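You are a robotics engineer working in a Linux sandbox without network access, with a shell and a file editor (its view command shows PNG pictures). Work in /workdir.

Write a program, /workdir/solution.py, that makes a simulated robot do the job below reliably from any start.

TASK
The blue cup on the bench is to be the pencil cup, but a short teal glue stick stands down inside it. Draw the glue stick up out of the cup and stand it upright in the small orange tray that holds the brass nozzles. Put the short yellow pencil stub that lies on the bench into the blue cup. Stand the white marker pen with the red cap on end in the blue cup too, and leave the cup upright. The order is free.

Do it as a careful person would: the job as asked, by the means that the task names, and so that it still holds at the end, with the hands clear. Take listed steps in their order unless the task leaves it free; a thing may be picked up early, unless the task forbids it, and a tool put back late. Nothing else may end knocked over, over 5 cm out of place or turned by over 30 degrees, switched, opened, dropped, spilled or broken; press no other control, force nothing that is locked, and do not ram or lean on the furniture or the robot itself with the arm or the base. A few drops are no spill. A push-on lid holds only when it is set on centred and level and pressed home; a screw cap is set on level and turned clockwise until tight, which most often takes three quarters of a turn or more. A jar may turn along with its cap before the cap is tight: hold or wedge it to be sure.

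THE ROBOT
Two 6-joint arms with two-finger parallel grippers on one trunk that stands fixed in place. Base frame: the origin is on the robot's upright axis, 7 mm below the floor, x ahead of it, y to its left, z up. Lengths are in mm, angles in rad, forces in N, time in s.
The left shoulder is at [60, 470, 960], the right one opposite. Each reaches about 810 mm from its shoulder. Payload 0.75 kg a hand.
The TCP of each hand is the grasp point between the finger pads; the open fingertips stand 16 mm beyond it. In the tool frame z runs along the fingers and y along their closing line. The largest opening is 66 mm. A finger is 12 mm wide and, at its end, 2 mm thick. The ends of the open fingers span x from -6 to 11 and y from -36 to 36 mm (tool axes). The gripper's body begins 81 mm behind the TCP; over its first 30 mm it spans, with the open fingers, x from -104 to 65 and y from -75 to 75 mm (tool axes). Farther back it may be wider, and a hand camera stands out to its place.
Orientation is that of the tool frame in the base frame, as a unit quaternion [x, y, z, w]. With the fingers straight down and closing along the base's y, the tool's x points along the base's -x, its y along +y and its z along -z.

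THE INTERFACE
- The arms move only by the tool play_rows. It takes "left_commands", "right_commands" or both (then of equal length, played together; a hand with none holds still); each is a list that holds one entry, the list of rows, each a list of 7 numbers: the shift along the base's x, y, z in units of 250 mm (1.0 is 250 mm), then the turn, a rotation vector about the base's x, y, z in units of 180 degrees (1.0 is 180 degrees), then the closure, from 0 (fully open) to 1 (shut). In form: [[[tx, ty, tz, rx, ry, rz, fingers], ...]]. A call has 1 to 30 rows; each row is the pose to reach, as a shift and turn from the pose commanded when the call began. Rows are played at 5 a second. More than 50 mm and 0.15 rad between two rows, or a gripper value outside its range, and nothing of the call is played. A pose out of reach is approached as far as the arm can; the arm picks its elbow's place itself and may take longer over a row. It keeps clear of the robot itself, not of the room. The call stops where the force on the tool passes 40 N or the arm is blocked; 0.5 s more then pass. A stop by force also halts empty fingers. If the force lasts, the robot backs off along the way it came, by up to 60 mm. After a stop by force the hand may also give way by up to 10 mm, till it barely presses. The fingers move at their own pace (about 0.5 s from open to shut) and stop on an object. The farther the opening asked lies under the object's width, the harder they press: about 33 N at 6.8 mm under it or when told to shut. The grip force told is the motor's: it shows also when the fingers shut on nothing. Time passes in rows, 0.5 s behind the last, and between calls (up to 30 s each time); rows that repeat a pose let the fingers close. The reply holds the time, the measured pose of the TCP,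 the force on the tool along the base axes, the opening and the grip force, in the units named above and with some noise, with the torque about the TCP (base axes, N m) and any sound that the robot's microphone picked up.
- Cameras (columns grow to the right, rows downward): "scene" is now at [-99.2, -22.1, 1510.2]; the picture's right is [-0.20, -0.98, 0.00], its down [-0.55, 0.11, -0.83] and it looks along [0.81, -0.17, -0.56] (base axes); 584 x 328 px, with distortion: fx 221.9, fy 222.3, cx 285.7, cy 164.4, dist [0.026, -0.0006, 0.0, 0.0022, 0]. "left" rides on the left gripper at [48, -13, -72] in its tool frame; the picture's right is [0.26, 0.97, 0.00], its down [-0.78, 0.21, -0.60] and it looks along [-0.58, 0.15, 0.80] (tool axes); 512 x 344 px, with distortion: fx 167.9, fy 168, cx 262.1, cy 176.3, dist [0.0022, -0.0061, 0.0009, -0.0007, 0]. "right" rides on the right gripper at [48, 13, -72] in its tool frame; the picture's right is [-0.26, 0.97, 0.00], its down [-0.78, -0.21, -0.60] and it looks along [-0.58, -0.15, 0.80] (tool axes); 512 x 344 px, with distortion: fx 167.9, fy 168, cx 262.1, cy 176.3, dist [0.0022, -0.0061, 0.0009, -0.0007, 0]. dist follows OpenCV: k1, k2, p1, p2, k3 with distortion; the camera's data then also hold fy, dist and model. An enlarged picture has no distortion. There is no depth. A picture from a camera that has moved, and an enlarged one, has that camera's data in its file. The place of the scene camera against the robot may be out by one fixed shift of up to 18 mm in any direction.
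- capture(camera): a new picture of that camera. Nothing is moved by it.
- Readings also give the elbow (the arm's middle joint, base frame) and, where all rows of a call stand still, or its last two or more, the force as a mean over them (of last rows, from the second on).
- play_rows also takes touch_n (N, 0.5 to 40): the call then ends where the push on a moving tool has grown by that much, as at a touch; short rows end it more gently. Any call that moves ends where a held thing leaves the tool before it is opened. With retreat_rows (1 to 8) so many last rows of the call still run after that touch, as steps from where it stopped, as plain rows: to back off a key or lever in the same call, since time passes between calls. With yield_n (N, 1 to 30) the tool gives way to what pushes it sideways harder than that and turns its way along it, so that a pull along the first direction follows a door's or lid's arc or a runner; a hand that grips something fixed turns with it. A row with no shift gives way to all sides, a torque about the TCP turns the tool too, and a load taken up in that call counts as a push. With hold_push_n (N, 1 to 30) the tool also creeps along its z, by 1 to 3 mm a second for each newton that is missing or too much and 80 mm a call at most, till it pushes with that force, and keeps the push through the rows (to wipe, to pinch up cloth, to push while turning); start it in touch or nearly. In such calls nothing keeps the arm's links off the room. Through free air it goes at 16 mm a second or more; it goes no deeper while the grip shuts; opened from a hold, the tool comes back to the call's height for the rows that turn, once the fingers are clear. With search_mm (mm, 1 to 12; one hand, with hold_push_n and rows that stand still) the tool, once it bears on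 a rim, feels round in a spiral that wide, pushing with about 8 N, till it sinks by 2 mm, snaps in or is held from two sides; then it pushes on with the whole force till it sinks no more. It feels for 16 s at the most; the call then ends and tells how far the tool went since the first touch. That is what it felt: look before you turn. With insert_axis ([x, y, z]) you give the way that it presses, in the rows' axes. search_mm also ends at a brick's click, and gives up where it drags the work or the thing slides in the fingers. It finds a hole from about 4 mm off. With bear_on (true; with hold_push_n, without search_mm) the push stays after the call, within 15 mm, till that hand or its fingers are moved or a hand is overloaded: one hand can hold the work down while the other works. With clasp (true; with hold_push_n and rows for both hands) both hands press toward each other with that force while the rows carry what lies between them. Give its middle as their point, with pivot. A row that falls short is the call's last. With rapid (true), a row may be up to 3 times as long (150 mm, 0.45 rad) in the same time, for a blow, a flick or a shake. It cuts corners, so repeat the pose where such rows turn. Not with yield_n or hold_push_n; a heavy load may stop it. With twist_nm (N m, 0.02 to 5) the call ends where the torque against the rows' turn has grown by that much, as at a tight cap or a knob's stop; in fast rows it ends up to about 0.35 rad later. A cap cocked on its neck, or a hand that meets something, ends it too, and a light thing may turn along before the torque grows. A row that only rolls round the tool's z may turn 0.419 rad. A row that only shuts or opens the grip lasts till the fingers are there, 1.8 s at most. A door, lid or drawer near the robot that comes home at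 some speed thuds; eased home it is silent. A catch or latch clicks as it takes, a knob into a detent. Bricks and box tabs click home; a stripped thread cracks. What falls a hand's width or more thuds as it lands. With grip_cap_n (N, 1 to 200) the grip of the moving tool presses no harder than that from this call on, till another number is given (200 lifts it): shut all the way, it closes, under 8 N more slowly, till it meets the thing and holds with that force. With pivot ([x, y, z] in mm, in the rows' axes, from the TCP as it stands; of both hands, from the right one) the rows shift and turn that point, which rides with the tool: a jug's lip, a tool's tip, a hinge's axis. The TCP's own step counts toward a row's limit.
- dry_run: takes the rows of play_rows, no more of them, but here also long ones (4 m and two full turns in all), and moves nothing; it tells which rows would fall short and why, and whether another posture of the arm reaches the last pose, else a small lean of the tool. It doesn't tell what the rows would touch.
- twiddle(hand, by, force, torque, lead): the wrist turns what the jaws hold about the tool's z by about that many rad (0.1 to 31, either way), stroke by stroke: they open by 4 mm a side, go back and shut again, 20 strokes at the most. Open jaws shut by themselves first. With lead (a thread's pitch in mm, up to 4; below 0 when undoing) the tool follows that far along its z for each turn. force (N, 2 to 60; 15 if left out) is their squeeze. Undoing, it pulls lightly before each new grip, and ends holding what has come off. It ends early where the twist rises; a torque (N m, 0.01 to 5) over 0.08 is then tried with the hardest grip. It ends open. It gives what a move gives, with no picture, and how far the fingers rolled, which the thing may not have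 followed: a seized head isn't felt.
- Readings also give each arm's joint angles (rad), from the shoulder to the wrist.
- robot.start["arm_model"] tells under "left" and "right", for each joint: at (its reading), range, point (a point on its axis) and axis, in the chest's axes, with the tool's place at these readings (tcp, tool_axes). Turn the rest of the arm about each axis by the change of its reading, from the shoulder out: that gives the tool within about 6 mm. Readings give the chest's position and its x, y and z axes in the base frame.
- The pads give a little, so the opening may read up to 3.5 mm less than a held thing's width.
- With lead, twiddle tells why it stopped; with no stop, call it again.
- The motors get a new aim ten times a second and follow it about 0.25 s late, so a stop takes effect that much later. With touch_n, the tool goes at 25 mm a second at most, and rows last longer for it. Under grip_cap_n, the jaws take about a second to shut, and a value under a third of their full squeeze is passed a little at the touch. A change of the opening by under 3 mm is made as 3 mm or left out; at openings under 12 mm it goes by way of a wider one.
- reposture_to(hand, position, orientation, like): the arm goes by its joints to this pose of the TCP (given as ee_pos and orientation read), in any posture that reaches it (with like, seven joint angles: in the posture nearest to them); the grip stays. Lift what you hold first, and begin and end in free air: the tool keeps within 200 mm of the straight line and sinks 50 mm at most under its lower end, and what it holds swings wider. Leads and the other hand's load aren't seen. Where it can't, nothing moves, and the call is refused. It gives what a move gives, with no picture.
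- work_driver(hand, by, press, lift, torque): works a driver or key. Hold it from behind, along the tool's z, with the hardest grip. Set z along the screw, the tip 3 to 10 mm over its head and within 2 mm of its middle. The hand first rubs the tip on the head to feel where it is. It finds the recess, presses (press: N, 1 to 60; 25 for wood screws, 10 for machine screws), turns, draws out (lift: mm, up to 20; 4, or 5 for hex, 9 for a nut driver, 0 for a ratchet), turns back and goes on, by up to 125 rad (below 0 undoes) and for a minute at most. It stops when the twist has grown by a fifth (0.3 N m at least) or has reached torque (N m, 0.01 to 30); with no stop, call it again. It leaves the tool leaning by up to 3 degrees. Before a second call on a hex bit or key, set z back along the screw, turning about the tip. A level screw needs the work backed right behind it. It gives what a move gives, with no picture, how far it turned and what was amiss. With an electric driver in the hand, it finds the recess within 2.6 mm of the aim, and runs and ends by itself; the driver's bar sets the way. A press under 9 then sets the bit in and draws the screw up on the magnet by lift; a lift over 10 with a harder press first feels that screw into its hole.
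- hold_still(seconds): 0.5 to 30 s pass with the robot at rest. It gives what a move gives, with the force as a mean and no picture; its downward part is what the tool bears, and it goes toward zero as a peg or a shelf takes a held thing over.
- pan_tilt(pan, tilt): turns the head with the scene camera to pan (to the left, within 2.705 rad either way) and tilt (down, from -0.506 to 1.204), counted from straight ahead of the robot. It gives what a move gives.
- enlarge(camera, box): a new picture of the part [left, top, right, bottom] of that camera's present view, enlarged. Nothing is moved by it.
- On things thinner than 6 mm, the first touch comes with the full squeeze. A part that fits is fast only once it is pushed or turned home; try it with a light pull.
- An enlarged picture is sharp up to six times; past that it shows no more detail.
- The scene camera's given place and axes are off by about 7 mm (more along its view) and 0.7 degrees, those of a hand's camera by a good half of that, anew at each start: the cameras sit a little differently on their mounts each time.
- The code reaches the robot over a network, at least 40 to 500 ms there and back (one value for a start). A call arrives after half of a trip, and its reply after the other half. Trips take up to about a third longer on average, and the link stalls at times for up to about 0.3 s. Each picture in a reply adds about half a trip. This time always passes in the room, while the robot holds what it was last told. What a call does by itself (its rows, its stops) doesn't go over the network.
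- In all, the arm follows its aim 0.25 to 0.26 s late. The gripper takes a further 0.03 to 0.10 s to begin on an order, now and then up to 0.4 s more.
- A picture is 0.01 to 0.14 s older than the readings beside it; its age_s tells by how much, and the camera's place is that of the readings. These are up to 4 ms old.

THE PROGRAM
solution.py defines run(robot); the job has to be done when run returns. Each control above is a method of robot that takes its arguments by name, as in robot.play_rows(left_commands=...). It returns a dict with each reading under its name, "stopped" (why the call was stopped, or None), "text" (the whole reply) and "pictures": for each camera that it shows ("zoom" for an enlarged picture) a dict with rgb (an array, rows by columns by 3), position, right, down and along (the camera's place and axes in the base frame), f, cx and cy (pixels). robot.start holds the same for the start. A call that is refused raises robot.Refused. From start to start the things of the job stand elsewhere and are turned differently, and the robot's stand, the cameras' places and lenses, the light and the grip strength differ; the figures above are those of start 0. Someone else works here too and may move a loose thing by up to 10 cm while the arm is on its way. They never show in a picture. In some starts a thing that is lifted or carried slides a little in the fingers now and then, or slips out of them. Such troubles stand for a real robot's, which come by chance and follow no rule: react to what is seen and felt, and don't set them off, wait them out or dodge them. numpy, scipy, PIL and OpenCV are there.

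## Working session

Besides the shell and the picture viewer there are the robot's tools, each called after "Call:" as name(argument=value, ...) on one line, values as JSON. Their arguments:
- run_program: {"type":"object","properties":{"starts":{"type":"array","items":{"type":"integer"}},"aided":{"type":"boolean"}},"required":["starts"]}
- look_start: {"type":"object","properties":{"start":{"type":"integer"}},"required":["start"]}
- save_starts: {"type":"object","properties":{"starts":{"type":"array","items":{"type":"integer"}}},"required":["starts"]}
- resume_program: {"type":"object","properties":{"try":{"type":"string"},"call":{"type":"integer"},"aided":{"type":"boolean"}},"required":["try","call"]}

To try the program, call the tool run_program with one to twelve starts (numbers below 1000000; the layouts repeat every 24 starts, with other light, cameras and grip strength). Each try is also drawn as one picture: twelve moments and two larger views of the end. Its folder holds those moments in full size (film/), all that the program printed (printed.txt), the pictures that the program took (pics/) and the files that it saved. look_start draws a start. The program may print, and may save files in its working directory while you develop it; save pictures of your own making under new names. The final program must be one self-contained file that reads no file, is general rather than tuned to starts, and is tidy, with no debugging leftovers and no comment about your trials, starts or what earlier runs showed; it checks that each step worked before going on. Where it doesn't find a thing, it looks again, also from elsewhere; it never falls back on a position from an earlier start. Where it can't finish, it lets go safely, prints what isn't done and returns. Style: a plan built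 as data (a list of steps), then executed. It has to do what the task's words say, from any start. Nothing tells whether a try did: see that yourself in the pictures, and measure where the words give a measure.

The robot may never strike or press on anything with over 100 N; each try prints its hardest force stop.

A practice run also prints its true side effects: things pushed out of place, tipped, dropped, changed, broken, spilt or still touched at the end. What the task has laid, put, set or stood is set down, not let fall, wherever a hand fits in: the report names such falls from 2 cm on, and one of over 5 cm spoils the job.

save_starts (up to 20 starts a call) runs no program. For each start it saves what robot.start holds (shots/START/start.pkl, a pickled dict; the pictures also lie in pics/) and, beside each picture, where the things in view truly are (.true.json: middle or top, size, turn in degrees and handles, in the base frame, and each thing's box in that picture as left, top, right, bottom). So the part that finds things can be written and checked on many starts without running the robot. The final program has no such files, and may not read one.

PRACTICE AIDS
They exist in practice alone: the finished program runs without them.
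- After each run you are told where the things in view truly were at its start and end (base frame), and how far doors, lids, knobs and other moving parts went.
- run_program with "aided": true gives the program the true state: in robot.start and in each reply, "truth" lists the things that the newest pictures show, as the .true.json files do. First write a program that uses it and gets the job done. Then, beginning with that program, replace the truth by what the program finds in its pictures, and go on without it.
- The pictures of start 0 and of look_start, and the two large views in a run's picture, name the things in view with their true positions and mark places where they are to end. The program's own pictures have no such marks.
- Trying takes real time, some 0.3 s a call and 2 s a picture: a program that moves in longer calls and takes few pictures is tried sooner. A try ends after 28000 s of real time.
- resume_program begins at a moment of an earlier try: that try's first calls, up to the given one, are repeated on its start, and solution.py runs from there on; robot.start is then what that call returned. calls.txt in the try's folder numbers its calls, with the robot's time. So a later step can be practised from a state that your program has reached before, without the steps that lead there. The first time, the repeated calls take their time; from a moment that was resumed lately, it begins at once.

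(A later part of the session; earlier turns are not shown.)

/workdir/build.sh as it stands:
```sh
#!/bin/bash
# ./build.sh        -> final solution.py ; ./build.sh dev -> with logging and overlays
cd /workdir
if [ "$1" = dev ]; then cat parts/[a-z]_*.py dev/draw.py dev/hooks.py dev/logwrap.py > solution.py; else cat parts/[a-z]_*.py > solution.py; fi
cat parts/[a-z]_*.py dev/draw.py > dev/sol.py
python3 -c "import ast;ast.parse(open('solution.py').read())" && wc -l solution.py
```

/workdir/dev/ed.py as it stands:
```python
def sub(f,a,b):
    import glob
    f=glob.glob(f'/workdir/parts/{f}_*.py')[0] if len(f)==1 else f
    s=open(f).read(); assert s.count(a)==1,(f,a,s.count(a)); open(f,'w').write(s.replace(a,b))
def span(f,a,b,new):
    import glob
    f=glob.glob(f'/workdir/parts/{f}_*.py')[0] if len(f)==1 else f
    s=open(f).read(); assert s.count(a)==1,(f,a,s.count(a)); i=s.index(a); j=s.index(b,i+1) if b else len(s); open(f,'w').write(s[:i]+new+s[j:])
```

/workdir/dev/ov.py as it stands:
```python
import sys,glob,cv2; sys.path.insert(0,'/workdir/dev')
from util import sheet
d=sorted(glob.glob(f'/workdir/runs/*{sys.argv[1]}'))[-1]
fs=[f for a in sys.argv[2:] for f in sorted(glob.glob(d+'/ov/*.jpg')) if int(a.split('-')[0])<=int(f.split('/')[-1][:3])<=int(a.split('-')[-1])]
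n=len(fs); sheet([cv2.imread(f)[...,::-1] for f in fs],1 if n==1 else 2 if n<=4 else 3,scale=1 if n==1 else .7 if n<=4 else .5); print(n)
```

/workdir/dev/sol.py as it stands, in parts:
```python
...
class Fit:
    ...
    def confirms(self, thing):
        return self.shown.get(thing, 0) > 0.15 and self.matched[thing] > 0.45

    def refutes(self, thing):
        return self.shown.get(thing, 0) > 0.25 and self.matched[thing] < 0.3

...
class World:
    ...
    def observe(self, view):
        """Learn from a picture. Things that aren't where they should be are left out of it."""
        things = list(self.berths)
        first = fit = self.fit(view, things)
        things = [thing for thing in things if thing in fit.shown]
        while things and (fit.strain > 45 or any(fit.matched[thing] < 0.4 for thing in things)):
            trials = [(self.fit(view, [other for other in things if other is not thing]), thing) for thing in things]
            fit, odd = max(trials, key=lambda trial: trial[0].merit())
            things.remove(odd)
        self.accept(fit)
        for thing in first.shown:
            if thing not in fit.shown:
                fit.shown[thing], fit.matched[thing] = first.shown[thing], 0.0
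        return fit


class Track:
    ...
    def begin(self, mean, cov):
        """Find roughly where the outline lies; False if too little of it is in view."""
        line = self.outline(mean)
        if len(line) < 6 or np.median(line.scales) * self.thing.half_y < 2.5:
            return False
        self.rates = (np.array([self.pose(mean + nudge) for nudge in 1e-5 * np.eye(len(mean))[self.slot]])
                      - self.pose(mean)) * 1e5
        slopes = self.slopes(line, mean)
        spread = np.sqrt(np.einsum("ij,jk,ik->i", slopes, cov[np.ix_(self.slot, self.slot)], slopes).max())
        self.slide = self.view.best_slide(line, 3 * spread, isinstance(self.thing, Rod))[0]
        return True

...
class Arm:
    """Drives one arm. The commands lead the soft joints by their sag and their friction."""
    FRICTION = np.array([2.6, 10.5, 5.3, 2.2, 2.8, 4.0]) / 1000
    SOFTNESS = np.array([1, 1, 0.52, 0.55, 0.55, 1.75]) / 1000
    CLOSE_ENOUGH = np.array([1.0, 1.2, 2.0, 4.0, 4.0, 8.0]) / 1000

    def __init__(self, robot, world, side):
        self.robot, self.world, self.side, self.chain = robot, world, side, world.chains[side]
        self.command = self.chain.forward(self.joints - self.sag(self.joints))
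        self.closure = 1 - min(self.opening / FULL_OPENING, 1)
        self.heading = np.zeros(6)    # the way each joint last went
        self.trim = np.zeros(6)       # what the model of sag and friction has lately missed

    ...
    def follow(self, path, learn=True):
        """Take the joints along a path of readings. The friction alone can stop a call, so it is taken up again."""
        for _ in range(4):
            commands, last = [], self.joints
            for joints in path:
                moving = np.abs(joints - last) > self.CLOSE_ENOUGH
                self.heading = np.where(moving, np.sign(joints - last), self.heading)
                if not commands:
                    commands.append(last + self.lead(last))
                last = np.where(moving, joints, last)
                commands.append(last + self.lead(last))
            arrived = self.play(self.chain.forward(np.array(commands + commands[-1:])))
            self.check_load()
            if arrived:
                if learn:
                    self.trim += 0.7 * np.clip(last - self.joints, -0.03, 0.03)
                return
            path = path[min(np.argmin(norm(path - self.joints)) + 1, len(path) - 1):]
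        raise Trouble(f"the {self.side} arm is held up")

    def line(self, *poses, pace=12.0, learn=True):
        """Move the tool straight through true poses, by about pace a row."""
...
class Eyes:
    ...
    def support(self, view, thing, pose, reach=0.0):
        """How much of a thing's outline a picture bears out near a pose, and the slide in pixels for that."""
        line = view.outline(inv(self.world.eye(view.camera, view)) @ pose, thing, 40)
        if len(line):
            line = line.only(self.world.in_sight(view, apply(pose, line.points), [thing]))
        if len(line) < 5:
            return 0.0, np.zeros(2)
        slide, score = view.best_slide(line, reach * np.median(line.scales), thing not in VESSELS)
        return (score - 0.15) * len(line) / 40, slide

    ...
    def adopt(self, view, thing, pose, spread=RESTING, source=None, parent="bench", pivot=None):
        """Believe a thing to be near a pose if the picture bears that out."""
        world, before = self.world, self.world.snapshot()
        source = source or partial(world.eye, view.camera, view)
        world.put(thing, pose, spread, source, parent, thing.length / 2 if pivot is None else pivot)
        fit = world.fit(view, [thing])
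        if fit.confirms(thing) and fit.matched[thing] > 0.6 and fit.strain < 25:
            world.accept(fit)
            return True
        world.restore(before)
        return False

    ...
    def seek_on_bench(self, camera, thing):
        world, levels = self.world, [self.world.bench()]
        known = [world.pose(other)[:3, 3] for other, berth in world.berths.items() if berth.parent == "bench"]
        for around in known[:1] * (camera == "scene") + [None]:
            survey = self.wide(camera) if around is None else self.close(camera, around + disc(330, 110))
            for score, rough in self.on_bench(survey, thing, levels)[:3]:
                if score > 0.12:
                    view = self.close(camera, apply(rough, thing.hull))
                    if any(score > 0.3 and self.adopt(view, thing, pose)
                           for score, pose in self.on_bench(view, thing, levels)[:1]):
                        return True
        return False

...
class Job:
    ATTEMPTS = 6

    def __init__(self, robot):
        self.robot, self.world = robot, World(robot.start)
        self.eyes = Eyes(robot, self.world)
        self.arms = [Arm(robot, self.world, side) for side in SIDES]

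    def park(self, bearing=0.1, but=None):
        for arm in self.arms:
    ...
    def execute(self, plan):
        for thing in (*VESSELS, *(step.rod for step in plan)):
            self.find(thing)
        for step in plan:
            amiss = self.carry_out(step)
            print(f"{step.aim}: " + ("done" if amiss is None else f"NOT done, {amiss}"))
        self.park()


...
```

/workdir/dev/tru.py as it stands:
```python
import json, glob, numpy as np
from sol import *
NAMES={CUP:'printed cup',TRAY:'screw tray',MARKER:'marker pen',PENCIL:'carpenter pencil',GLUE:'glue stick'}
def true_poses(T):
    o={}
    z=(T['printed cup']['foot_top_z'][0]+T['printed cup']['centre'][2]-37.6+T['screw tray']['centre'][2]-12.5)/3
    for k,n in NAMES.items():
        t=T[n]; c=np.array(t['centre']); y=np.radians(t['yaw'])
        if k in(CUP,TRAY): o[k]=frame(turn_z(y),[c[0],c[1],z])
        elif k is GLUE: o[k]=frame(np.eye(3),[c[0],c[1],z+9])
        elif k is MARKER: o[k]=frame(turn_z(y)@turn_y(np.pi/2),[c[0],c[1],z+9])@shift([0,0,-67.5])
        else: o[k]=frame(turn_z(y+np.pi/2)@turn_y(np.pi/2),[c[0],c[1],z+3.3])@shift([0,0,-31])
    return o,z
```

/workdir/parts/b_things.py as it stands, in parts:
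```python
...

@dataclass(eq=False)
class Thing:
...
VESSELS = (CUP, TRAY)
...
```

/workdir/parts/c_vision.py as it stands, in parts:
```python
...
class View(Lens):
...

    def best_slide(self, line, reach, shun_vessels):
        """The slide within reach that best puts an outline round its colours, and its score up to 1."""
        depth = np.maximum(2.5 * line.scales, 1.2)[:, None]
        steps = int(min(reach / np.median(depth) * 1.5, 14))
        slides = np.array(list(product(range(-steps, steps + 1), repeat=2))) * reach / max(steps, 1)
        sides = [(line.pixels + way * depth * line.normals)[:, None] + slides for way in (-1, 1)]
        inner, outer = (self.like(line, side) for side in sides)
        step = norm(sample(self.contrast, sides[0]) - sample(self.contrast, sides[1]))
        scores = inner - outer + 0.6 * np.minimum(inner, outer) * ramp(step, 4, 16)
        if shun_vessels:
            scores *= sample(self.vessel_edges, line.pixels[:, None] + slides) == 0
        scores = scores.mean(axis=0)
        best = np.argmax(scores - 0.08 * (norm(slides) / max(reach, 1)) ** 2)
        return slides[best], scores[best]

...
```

Call:
run_program(starts=[4], aided=true)

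```text
start 4: the program ran to its end; ended at 341 s after 229 calls; force stops 1, the hardest at 40 N; side effects: pencil on the floor; bead cup was pushed out of place; marker is still touched; picture: runs/009_start4/film.png
truly, at the start (base frame, mm): glue stick middle [522.0, 30.0, 910.0], turned -134.0 degrees; screw tray top [522.0, 253.0, 856.0], turned -62.0 degrees; carpenter pencil middle [420.0, 27.0, 856.0], turned -56.0 degrees; printed cup middle [522.0, 30.0, 890.0], turned -134.0 degrees; marker pen middle [624.0, -216.0, 862.0], turned 166.0 degrees; screw tray middle [522.0, 253.0, 865.0], turned -62.0 degrees; ball bearing middle [620.0, 116.0, 856.0], turned -134.0 degrees
truly, at the end (base frame, mm): glue stick middle [535.0, 137.0, 909.0], turned -149.0 degrees; screw tray top [522.0, 253.0, 856.0], turned -62.0 degrees; carpenter pencil middle [216.0, -314.0, -4.0], turned 101.0 degrees; printed cup middle [530.0, 142.0, 890.0], turned -120.0 degrees; marker pen middle [281.0, -439.0, 1089.0], turned -147.0 degrees; brass nozzle middle [510.0, 261.0, 861.0], turned -72.0 degrees; screw tray middle [522.0, 253.0, 865.0], turned -62.0 degrees; brass nozzle middle [521.0, 239.0, 861.0], turned -72.0 degrees
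truly, parts that move: press ram slides from 0 (shut) to 62 (open) mm: -0 at the start, -0 to -0 on the way, -0 at the end; press lever turns from 0 (shut) to 110 (open) degrees: -0 at the start, -0 to -0 on the way, -0 at the end
stand the glue stick in the tray: the left hand doesn't get to its place; trying again
stand the glue stick in the tray: the glue stick is not where it was; trying again
stand the glue stick in the tray: the glue stick is not where it was; trying again
stand the glue stick in the tray: the glue stick is not where it was; trying again
stand the glue stick in the tray: the glue stick is not where it was; trying again
stand the glue stick in the tray: the glue stick is not where it was; trying again
stand the glue stick in the tray: NOT done, the glue stick is not where it was
put the pencil stub into the cup: the hand can't bring the pencil stub into the cup; trying again
put the pencil stub into the cup: the pencil stub slipped out of the fingers; trying again
put the pencil stub into the cup: the hand can't bring the pencil stub into the cup; trying again
put the pencil stub into the cup: the hand can't bring the pencil stub into the cup; trying again
put the pencil stub into the cup: the hand can't bring the pencil stub into the cup; trying again
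put the pencil stub into the cup: the hand can't bring the pencil stub into the cup; trying again
put the pencil stub into the cup: NOT done, the hand can't bring the pencil stub into the cup
stand the marker pen in the cup: the right hand doesn't get to its place; trying again
stand the marker pen in the cup: the marker pen is not where it was; trying again
stand the marker pen in the cup: the hand can't bring the marker pen into the cup; trying again
stand the marker pen in the cup: the hand can't bring the marker pen into the cup; trying again
stand the marker pen in the cup: the hand can't bring the marker pen into the cup; trying again
stand the marker pen in the cup: the hand can't bring the marker pen into the cup; trying again
stand the marker pen in the cup: NOT done, the hand can't bring the marker pen into the cup
```

```bash
cd /workdir && sed -n 10,48p runs/009_start4/dbg.txt; python3 dev/ov.py 009_start4 24-32
```

```text
[19] GRASP glue stick left 5.0 46.6 slant 35
[20] grip left 46.6 -> 47.0
[22]  travel left [669.3 325.9 987.1] [0.38, 0.72, 0.85, -0.52, 1.18, -1.79]
[23] obs left strain 3 tra 0.25/0.93 glu 1.00/0.53 bench 856.0
[24] obs scene strain 0 glu 0.85/0.53 bench 856.0
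[25] obs left strain 1 glu 1.00/0.45 bench 855.9
[26]  line left [676.6 327.6 921.4] miss [ 0.4 -0.3  1.4]
[27] obs scene strain 0 glu 0.12/0.57 bench 855.9
[28] obs left strain 3 glu 1.00/0.48 bench 855.8
[29]  line left [700.  331.7 895.1] miss [1.2 0.4 3.2]
[30] obs scene strain 0  bench 855.8
[31] obs left strain 1 glu 1.00/0.48 bench 856.0
[32]  line left [703.7 331.3 894.1] miss [-1.1 -2.3 10. ]
[33]  line left [704.  331.2 893.8] miss [-0.7 -2.5  9.7]
[34] STOP stopped in row 4 (left hand): the force on the tool passed its limit at 40 N (the readings are from after the stop); the commanded pose is now the measured one
[35]  line left [705.8 330.8 894. ] miss [ 1.1 -2.9  9.9]
[36]  line left [708.5 330.6 894.4] miss [ 3.7 -3.1 10.3]
[37]  line left [707.3 331.6 893.8] miss [ 2.6 -2.1  9.7]
[38]  line left [707.4 331.9 894.2] miss [ 2.7 -1.8 10.1]
[38] PRINT stand the glue stick in the tray: the left hand doesn't get to its place; trying again
[39]  line left [691.4 331.  944.5] miss [  0.5   7.4 -33.3]
[41]  travel left [ 284.7  437.9 1138.5] [0.1, -0.49, 1.8, 0.0, 1.75, 0.0]
[42] obs scene strain 0 tra 1.00/1.00 glu 0.12/0.71 bench 856.1
[43]  travel left [ 280.8  437.8 1137.8] [0.1, -0.49, 1.8, 0.0, 1.75, 0.0]
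[44] obs scene strain 0 glu 1.00/0.50 bench 856.1
[44] GRASP glue stick left 6.0 46.6 slant 25
[45] grip left 46.6 -> 47.0
[47]  travel left [678.7 342.4 974. ] [0.3, 0.71, 0.87, -0.33, 1.1, -1.95]
[48] obs left strain 1 tra 0.37/1.00 cup 0.25/1.00 glu 1.00/0.43 bench 853.9
[49] obs scene strain 0 glu 0.65/0.00 bench 853.9
[50] obs left strain 0  bench 853.9
[50] PRINT stand the glue stick in the tray: the glue stick is not where it was; trying again
[51]  line left [ 667.6  342.5 1061.2] miss [3.5 1.5 2.1]
[53]  travel left [ 277.3  438.  1134.5] [0.1, -0.49, 1.8, 0.0, 1.75, 0.0]
[54] obs scene strain 0 tra 1.00/1.00 bench 854.0
[57] adopt glue stick False strain 0 glu 1.00/0.53 [366.7 315.4 866.3] tilt 90
[59] adopt glue stick True strain 0 glu 0.65/0.69 [771.3 397.6 866.3] tilt 90
[59] GRASP glue stick left 5.8 46.6 slant 25
[60] grip left 46.6 -> 47.0
6
```

View /tmp/a.png

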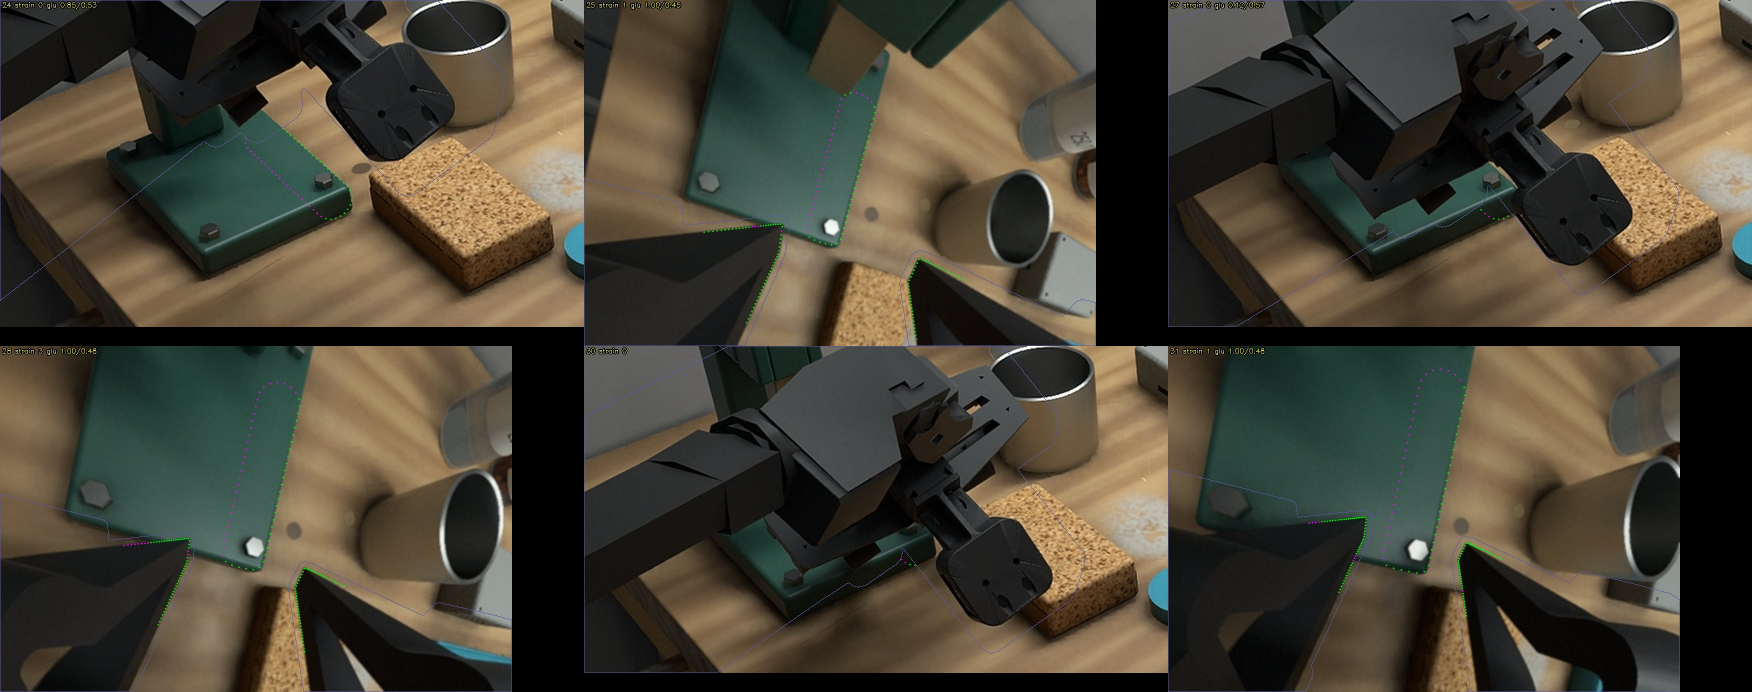

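```bash
cd /workdir && python3 - <<'EOF'
import sys; sys.path.insert(0,'/workdir/dev')
from ed import *
sub('c',"def best_slide(self, line, reach, shun_vessels):","def best_slide(self, thing, line, reach):")
sub('c',"np.maximum(2.5 * line.scales, 1.2)","np.maximum(np.clip(0.45 * thing.half_x, 2, 4) * line.scales, 1.2)")
sub('c',"reach / np.median(depth) * 1.5, 14)","reach / np.median(depth) * 2, 14)")
sub('c',"if shun_vessels:","if isinstance(thing, Rod):")
sub('d',"best_slide(line, 3 * spread, isinstance(self.thing, Rod))","best_slide(self.thing, line, 3 * spread)")
sub('f',"best_slide(line, reach * np.median(line.scales), thing not in VESSELS)","best_slide(thing, line, reach * np.median(line.scales))")
sub('f',"fit.matched[thing] > 0.6 ","fit.matched[thing] > 0.72 ")
sub('f',"score > 0.3 and","score > 0.42 and")
sub('f',"if score > 0.12:","if score > 0.25:")
sub('d',"self.matched[thing] > 0.45","self.matched[thing] > 0.55")
sub('d',"self.matched[thing] < 0.3","self.matched[thing] < 0.4")
sub('d',"fit.matched[thing] < 0.4 for","fit.matched[thing] < 0.5 for")
sub('e',"self.trim += 0.7 * np.clip(last - self.joints, -0.03, 0.03)","self.trim = np.clip(self.trim + 0.7 * (last - self.joints), -self.MOST_TRIM, self.MOST_TRIM)")
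sub('e',"    CLOSE_ENOUGH =","    MOST_TRIM = np.array([8, 12, 12, 10, 12, 15]) / 1000\n    CLOSE_ENOUGH =")
sub('h',"ATTEMPTS = 6","ATTEMPTS = 3")
sub('h','''f"NOT done, {amiss}"))
''','''f"NOT done, {amiss}"))
            if amiss: return
''')
EOF
./build.sh dev; python3 dev/findtest.py | cut -c1-22,78-200 | awk 'NR%3==0'
```

```text
1488 solution.py
26 cup 0.60* 0.19 0.68  |tra 0.84* 0.28  0.85*      |mar 0.55* 0.17  0.55*      |pen 0.64*       0.67*      |glu 0.25 0.25   0.28        1s
29 cup 0.60* 0.28 0.75  |tra 0.84* 0.48  0.85* 0.08 |mar 0.76* 0.49* 0.81* 0.54*|pen 0.61*       0.82*      |glu 0.27 0.14   0.27 0.24   1s
32 cup 0.58* 0.17 0.75  |tra 0.78*       0.84*      |mar 0.74* 0.15  0.79* 0.48*|pen 0.55*       0.73*      |glu 0.27 0.26   0.29        1s
35 cup 0.59* 0.18 0.73  |tra 0.83* 0.23  0.85* 0.01 |mar 0.76* 0.46* 0.78* 0.49*|pen 0.69* 0.30  0.76*      |glu 0.28 0.26   0.29 0.18   1sTraceback (most recent call last):
  File "/workdir/dev/findtest.py", line 19, in <module>
    poses=w.pose(CUP)@poses_in(CUP,GLUE); sc=np.array([e.support(v,GLUE,p)[0] for p in poses]); off=norm(GLUE.spine(poses)[:,1,:2]-w.pose(CUP)[:2,3])
          ~~~~~~^^^^^
  File "/workdir/dev/sol.py", line 573, in pose
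    berth = self.berths[thing]
            ~~~~~~~~~~~^^^^^^^
KeyError: Cup(name='cup', hull=array([[ 33.2,   0. ,   0. ],
       [ 32.9,   4.3,   0. ],
       [ 32.1,   8.6,   0. ],
       [ 30.7,  12.7,   0. ],
       [ 28.8,  16.6,   0. ],
       [ 26.3,  20.2,   0. ],
       [ 23.5,  23.5,   0. ],
       [ 20.2,  26.3,   0. ],
       [ 16.6,  28.8,   0. ],
       [ 12.7,  30.7,   0. ],
       [  8.6,  32.1,   0. ],
       [  4.3,  32.9,   0. ],
       [  0. ,  33.2,   0. ],
       [ -4.3,  32.9,   0. ],
       [ -8.6,  32.1,   0. ],
       [-12.7,  30.7,   0. ],
       [-16.6,  28.8,   0. ],
       [-20.2,  26.3,   0. ],
       [-23.5,  23.5,   0. ],
       [-26.3,  20.2,   0. ],
       [-28.8,  16.6,   0. ],
       [-30.7,  12.7,   0. ],
       [-32.1,   8.6,   0. ],
       [-32.9,   4.3,   0. ],
       [-33.2,   0. ,   0. ],
       [-32.9,  -4.3,   0. ],
       [-32.1,  -8.6,   0. ],
       [-30.7, -12.7,   0. ],
       [-28.8, -16.6,   0. ],
       [-26.3, -20.2,   0. ],
       [-23.5, -23.5,   0. ],
       [-20.2, -26.3,   0. ],
       [-16.6, -28.8,   0. ],
       [-12.7, -30.7,   0. ],
       [ -8.6, -32.1,   0. ],
       [ -4.3, -32.9,   0. ],
       [ -0. , -33.2,   0. ],
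       [  4.3, -32.9,   0. ],
       [  8.6, -32.1,   0. ],
       [ 12.7, -30.7,   0. ],
       [ 16.6, -28.8,   0. ],
       [ 20.2, -26.3,   0. ],
       [ 23.5, -23.5,   0. ],
       [ 26.3, -20.2,   0. ],
       [ 28.8, -16.6,   0. ],
       [ 30.7, -12.7,   0. ],
       [ 32.1,  -8.6,   0. ],
       [ 32.9,  -4.3,   0. ],
       [ 38.2,   0. ,  74.2],
       [ 37.9,   5. ,  74.2],
       [ 36.9,   9.9,  74.2],
       [ 35.3,  14.6,  74.2],
       [ 33.1,  19.1,  74.2],
       [ 30.3,  23.3,  74.2],
       [ 27. ,  27. ,  74.2],
       [ 23.3,  30.3,  74.2],
       [ 19.1,  33.1,  74.2],
       [ 14.6,  35.3,  74.2],
       [  9.9,  36.9,  74.2],
       [  5. ,  37.9,  74.2],
       [  0. ,  38.2,  74.2],
       [ -5. ,  37.9,  74.2],
       [ -9.9,  36.9,  74.2],
       [-14.6,  35.3,  74.2],
       [-19.1,  33.1,  74.2],
       [-23.3,  30.3,  74.2],
       [-27. ,  27. ,  74.2],
       [-30.3,  23.3,  74.2],
       [-33.1,  19.1,  74.2],
       [-35.3,  14.6,  74.2],
       [-36.9,   9.9,  74.2],
       [-37.9,   5. ,  74.2],
       [-38.2,   0. ,  74.2],
       [-37.9,  -5. ,  74.2],
       [-36.9,  -9.9,  74.2],
       [-35.3, -14.6,  74.2],
       [-33.1, -19.1,  74.2],
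       [-30.3, -23.3,  74.2],
       [-27. , -27. ,  74.2],
       [-23.3, -30.3,  74.2],
       [-19.1, -33.1,  74.2],
       [-14.6, -35.3,  74.2],
       [ -9.9, -36.9,  74.2],
       [ -5. , -37.9,  74.2],
       [ -0. , -38.2,  74.2],
       [  5. , -37.9,  74.2],
       [  9.9, -36.9,  74.2],
       [ 14.6, -35.3,  74.2],
       [ 19.1, -33.1,  74.2],
       [ 23.3, -30.3,  74.2],
       [ 27. , -27. ,  74.2],
       [ 30.3, -23.3,  74.2],
       [ 33.1, -19.1,  74.2],
       [ 35.3, -14.6,  74.2],
       [ 36.9,  -9.9,  74.2],
       [ 37.9,  -5. ,  74.2],
       [ 37.6,   0. ,  75. ],
       [ 37.3,   4.9,  75. ],
       [ 36.3,   9.7,  75. ],
       [ 34.7,  14.4,  75. ],
       [ 32.6,  18.8,  75. ],
       [ 29.8,  22.9,  75. ],
       [ 26.6,  26.6,  75. ],
       [ 22.9,  29.8,  75. ],
       [ 18.8,  32.6,  75. ],
       [ 14.4,  34.7,  75. ],
       [  9.7,  36.3,  75. ],
       [  4.9,  37.3,  75. ],
       [  0. ,  37.6,  75. ],
       [ -4.9,  37.3,  75. ],
       [ -9.7,  36.3,  75. ],
       [-14.4,  34.7,  75. ],
       [-18.8,  32.6,  75. ],
       [-22.9,  29.8,  75. ],
       [-26.6,  26.6,  75. ],
       [-29.8,  22.9,  75. ],
       [-32.6,  18.8,  75. ],
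       [-34.7,  14.4,  75. ],
       [-36.3,   9.7,  75. ],
       [-37.3,   4.9,  75. ],
       [-37.6,   0. ,  75. ],
       [-37.3,  -4.9,  75. ],
       [-36.3,  -9.7,  75. ],
       [-34.7, -14.4,  75. ],
       [-32.6, -18.8,  75. ],
       [-29.8, -22.9,  75. ],
       [-26.6, -26.6,  75. ],
       [-22.9, -29.8,  75. ],
       [-18.8, -32.6,  75. ],
       [-14.4, -34.7,  75. ],
       [ -9.7, -36.3,  75. ],
       [ -4.9, -37.3,  75. ],
       [ -0. , -37.6,  75. ],
       [  4.9, -37.3,  75. ],
       [  9.7, -36.3,  75. ],
       [ 14.4, -34.7,  75. ],
       [ 18.8, -32.6,  75. ],
       [ 22.9, -29.8,  75. ],
       [ 26.6, -26.6,  75. ],
       [ 29.8, -22.9,  75. ],
       [ 32.6, -18.8,  75. ],
       [ 34.7, -14.4,  75. ],
       [ 36.3,  -9.7,  75. ],
       [ 37.3,  -4.9,  75. ]]), bands=((75, 'blue'),))
```

Call:
run_program(starts=[4], aided=true)

```text
start 4: the program ran to its end; ended at 102 s after 68 calls; force stops 0; side effects: glue is still touched; picture: runs/010_start4/film.png
truly, at the start (base frame, mm): glue stick middle [522.0, 30.0, 910.0], turned -134.0 degrees; screw tray top [522.0, 253.0, 856.0], turned -62.0 degrees; carpenter pencil middle [420.0, 27.0, 856.0], turned -56.0 degrees; printed cup middle [522.0, 30.0, 890.0], turned -134.0 degrees; marker pen middle [624.0, -216.0, 862.0], turned 166.0 degrees; screw tray middle [522.0, 253.0, 865.0], turned -62.0 degrees; ball bearing middle [620.0, 116.0, 856.0], turned -134.0 degrees
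truly, at the end (base frame, mm): glue stick middle [551.0, 232.0, 1001.0], turned -131.0 degrees; screw tray top [523.0, 253.0, 856.0], turned -62.0 degrees; carpenter pencil middle [420.0, 27.0, 856.0], turned -56.0 degrees; printed cup middle [522.0, 30.0, 890.0], turned -134.0 degrees; marker pen middle [624.0, -216.0, 862.0], turned 166.0 degrees; screw tray middle [523.0, 253.0, 865.0], turned -62.0 degrees; sanding block middle [697.0, 251.0, 868.0], turned -134.0 degrees; ball bearing middle [620.0, 116.0, 856.0], turned -134.0 degrees; printed wheel middle [677.0, 159.0, 859.0], turned -134.0 degrees; ball bearing middle [649.0, 88.0, 856.0], turned -134.0 degrees; press lever middle [773.0, 405.0, 1113.0], turned to -0.0 degrees (shut 0.0, open 110.0); steel cup middle [838.0, 281.0, 883.0], turned -134.0 degrees; hex driver middle [719.0, 17.0, 859.0], turned -134.0 degrees; cleaning cloth middle [498.0, 405.0, 718.0], its own corners [[572.0, 490.0, 640.0], [415.0, 326.0, 647.0], [429.0, 323.0, 648.0], [582.0, 491.0, 654.0]], 9% lying open; printed housing middle [931.0, 176.0, 870.0], turned -44.0 degrees; lid middle [965.0, 325.0, 1016.0], turned -44.0 degrees
truly, parts that move: press ram slides from 0 (shut) to 62 (open) mm: -0 at the start, -0 to -0 on the way, -0 at the end; press lever turns from 0 (shut) to 110 (open) degrees: -0 at the start, -0 to -0 on the way, -0 at the end
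stand the glue stick in the tray: the left hand doesn't get to its place; trying again
stand the glue stick in the tray: the glue stick is not where it was; trying again
stand the glue stick in the tray: the glue stick is not where it was; trying again
stand the glue stick in the tray: NOT done, the glue stick is not where it was
```

```bash
cd /workdir && sed -i 's/^@dataclass(eq=False)$/@dataclass(eq=False, repr=False)/' parts/b_things.py; sed -n 11,70p runs/010_start4/dbg.txt; python3 dev/ov.py 010_start4 37-68
```

```text
[20] GRASP glue stick left 0.2 46.6 slant 50
[21] grip left 46.6 -> 47.0
[23]  travel left [ 488.1   65.2 1019.7] [0.74, 0.37, 1.37, 0.05, 0.7, -0.08]
[24] obs left strain 7 cup 0.65/0.97 glu 0.62/0.95 mar 0.82/0.92 bench 854.2
[25] obs scene strain 0 tra 0.27/0.94 cup 0.92/1.00 glu 0.62/0.95 bench 854.2
[26] obs left strain 1 cup 0.72/0.95 glu 0.67/0.97 mar 0.73/0.93 bench 854.9
[27]  line left [495.   53.1 996.9] miss [-0.1  1.1  1.8]
[28] obs scene strain 0 tra 0.27/0.94 cup 0.73/1.00 glu 0.47/0.93 bench 854.9
[29] obs left strain 1 cup 0.78/0.98 glu 0.60/1.00 mar 0.30/1.00 bench 855.3
[30]  line left [512.2  35.9 968.6] miss [ 1.3  0.6 -0.2]
[31] obs scene strain 0 tra 0.27/0.94 cup 0.67/1.00 glu 0.10/0.83 bench 855.3
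[32] obs left strain 0 cup 0.70/0.98 glu 0.60/0.97 mar 0.17/1.00 bench 855.2
[33]  line left [514.4  31.2 961.5] miss [-1.4  0.8  0.5]
[34]  line left [521.4  21.6 948.2] miss [-1.2 -2.  -1.4]
[35]  line left [522.5  22.2 947.8] miss [-0.2 -1.4 -1.8]
[36]  line left [523.1  24.8 946.6] miss [ 0.4  1.2 -2.9]
[37]  line left [523.7  25.1 947.7] miss [ 1.1  1.5 -1.8]
[38]  line left [522.5  23.8 948.9] miss [-0.2  0.2 -0.7]
[39] grip left 0 -> 23.8
[40]  line left [ 520.8   24.1 1054.4] miss [-1.2  0.1  4.7]
[41]  travel left [521.9 277.1 996.2] [0.25, 0.18, 1.71, 0.55, 0.79, -1.05]
[42] obs scene strain 6 tra 1.00/0.97 cup 0.65/1.00 glu 0.53/0.88 pen 0.53/1.00 bench 852.4
[43] obs left strain 10 tra 0.42/0.72 cup 0.42/1.00 glu 0.67/0.78 pen 1.00/0.90 bench 852.6
[44]  line left [525.9 281.  961.8] miss [-0.4  1.3  0.7]
[45] obs scene strain 0 tra 0.92/1.00 cup 0.55/1.00 glu 0.58/0.77 pen 0.48/1.00 bench 852.6
[46] obs left strain 1 tra 0.53/0.91 cup 0.15/0.89 glu 0.67/0.50 pen 1.00/0.95 bench 853.2
[46] adopt glue stick False strain 5 glu 0.72/0.60 [540.2 263.1 887.3] tilt 23
[47]  line left [527.3 279.8 944.3] miss [0.4 0.1 5.8]
[48]  line left [527.9 278.7 944. ] miss [ 0.9 -1.   5.5]
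[49]  line left [528.  278.6 944. ] miss [ 1.  -1.1  5.5]
[50]  line left [528.1 279.  944. ] miss [ 1.1 -0.7  5.5]
[51]  line left [528.9 279.2 943.7] miss [ 1.9 -0.5  5.2]
[52]  line left [528.8 279.1 943.7] miss [ 1.8 -0.6  5.2]
[52] PRINT stand the glue stick in the tray: the left hand doesn't get to its place; trying again
[53]  line left [528.7 280.5 990.7] miss [ -0.1   1.4 -13.1]
[54]  travel left [ 279.6  439.8 1133.8] [0.1, -0.49, 1.8, 0.0, 1.75, 0.0]
[55] obs scene strain 1 tra 1.00/1.00 cup 0.12/1.00 bench 853.3
[57]  travel left [555.3 234.8 985.8] [0.34, 0.34, 1.54, 0.48, 0.78, -0.93]
[58] obs scene strain 1 tra 1.00/0.90 cup 1.00/1.00 glu 0.55/0.67 pen 0.48/1.00 bench 853.4
[59] obs left strain 0 cup 0.50/1.00 pen 0.70/0.74 tra 0.18/0.00 glu 0.68/0.00 bench 853.3
[59] adopt glue stick False strain 1 glu 0.57/0.56 [587.5 194.  922.6] tilt 43
[59] PRINT stand the glue stick in the tray: the glue stick is not where it was; trying again
[60]  line left [ 554.5  234.6 1042.2] miss [-1.  -0.8 -3. ]
[62]  travel left [ 279.8  442.4 1133.7] [0.1, -0.49, 1.8, 0.0, 1.75, 0.0]
[63] obs scene strain 0 tra 1.00/1.00 bench 853.2
[65]  travel left [554.  230.8 986. ] [0.35, 0.35, 1.48, 0.4, 0.84, -0.85]
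[66] obs scene strain 1 tra 1.00/0.92 cup 1.00/1.00 glu 0.55/0.70 pen 0.48/1.00 bench 853.3
[67] obs left strain 0 cup 0.45/0.96 pen 0.62/0.78 tra 0.20/0.00 glu 0.70/0.00 bench 853.2
[67] adopt glue stick False strain 3 glu 0.68/0.51 [579.3 196.9 915.9] tilt 41
[67] PRINT stand the glue stick in the tray: the glue stick is not where it was; trying again
[68]  line left [ 554.7  228.8 1045.3] miss [ 0.7 -1.3 -0.3]
[68] PRINT stand the glue stick in the tray: NOT done, the glue stick is not where it was
10
```

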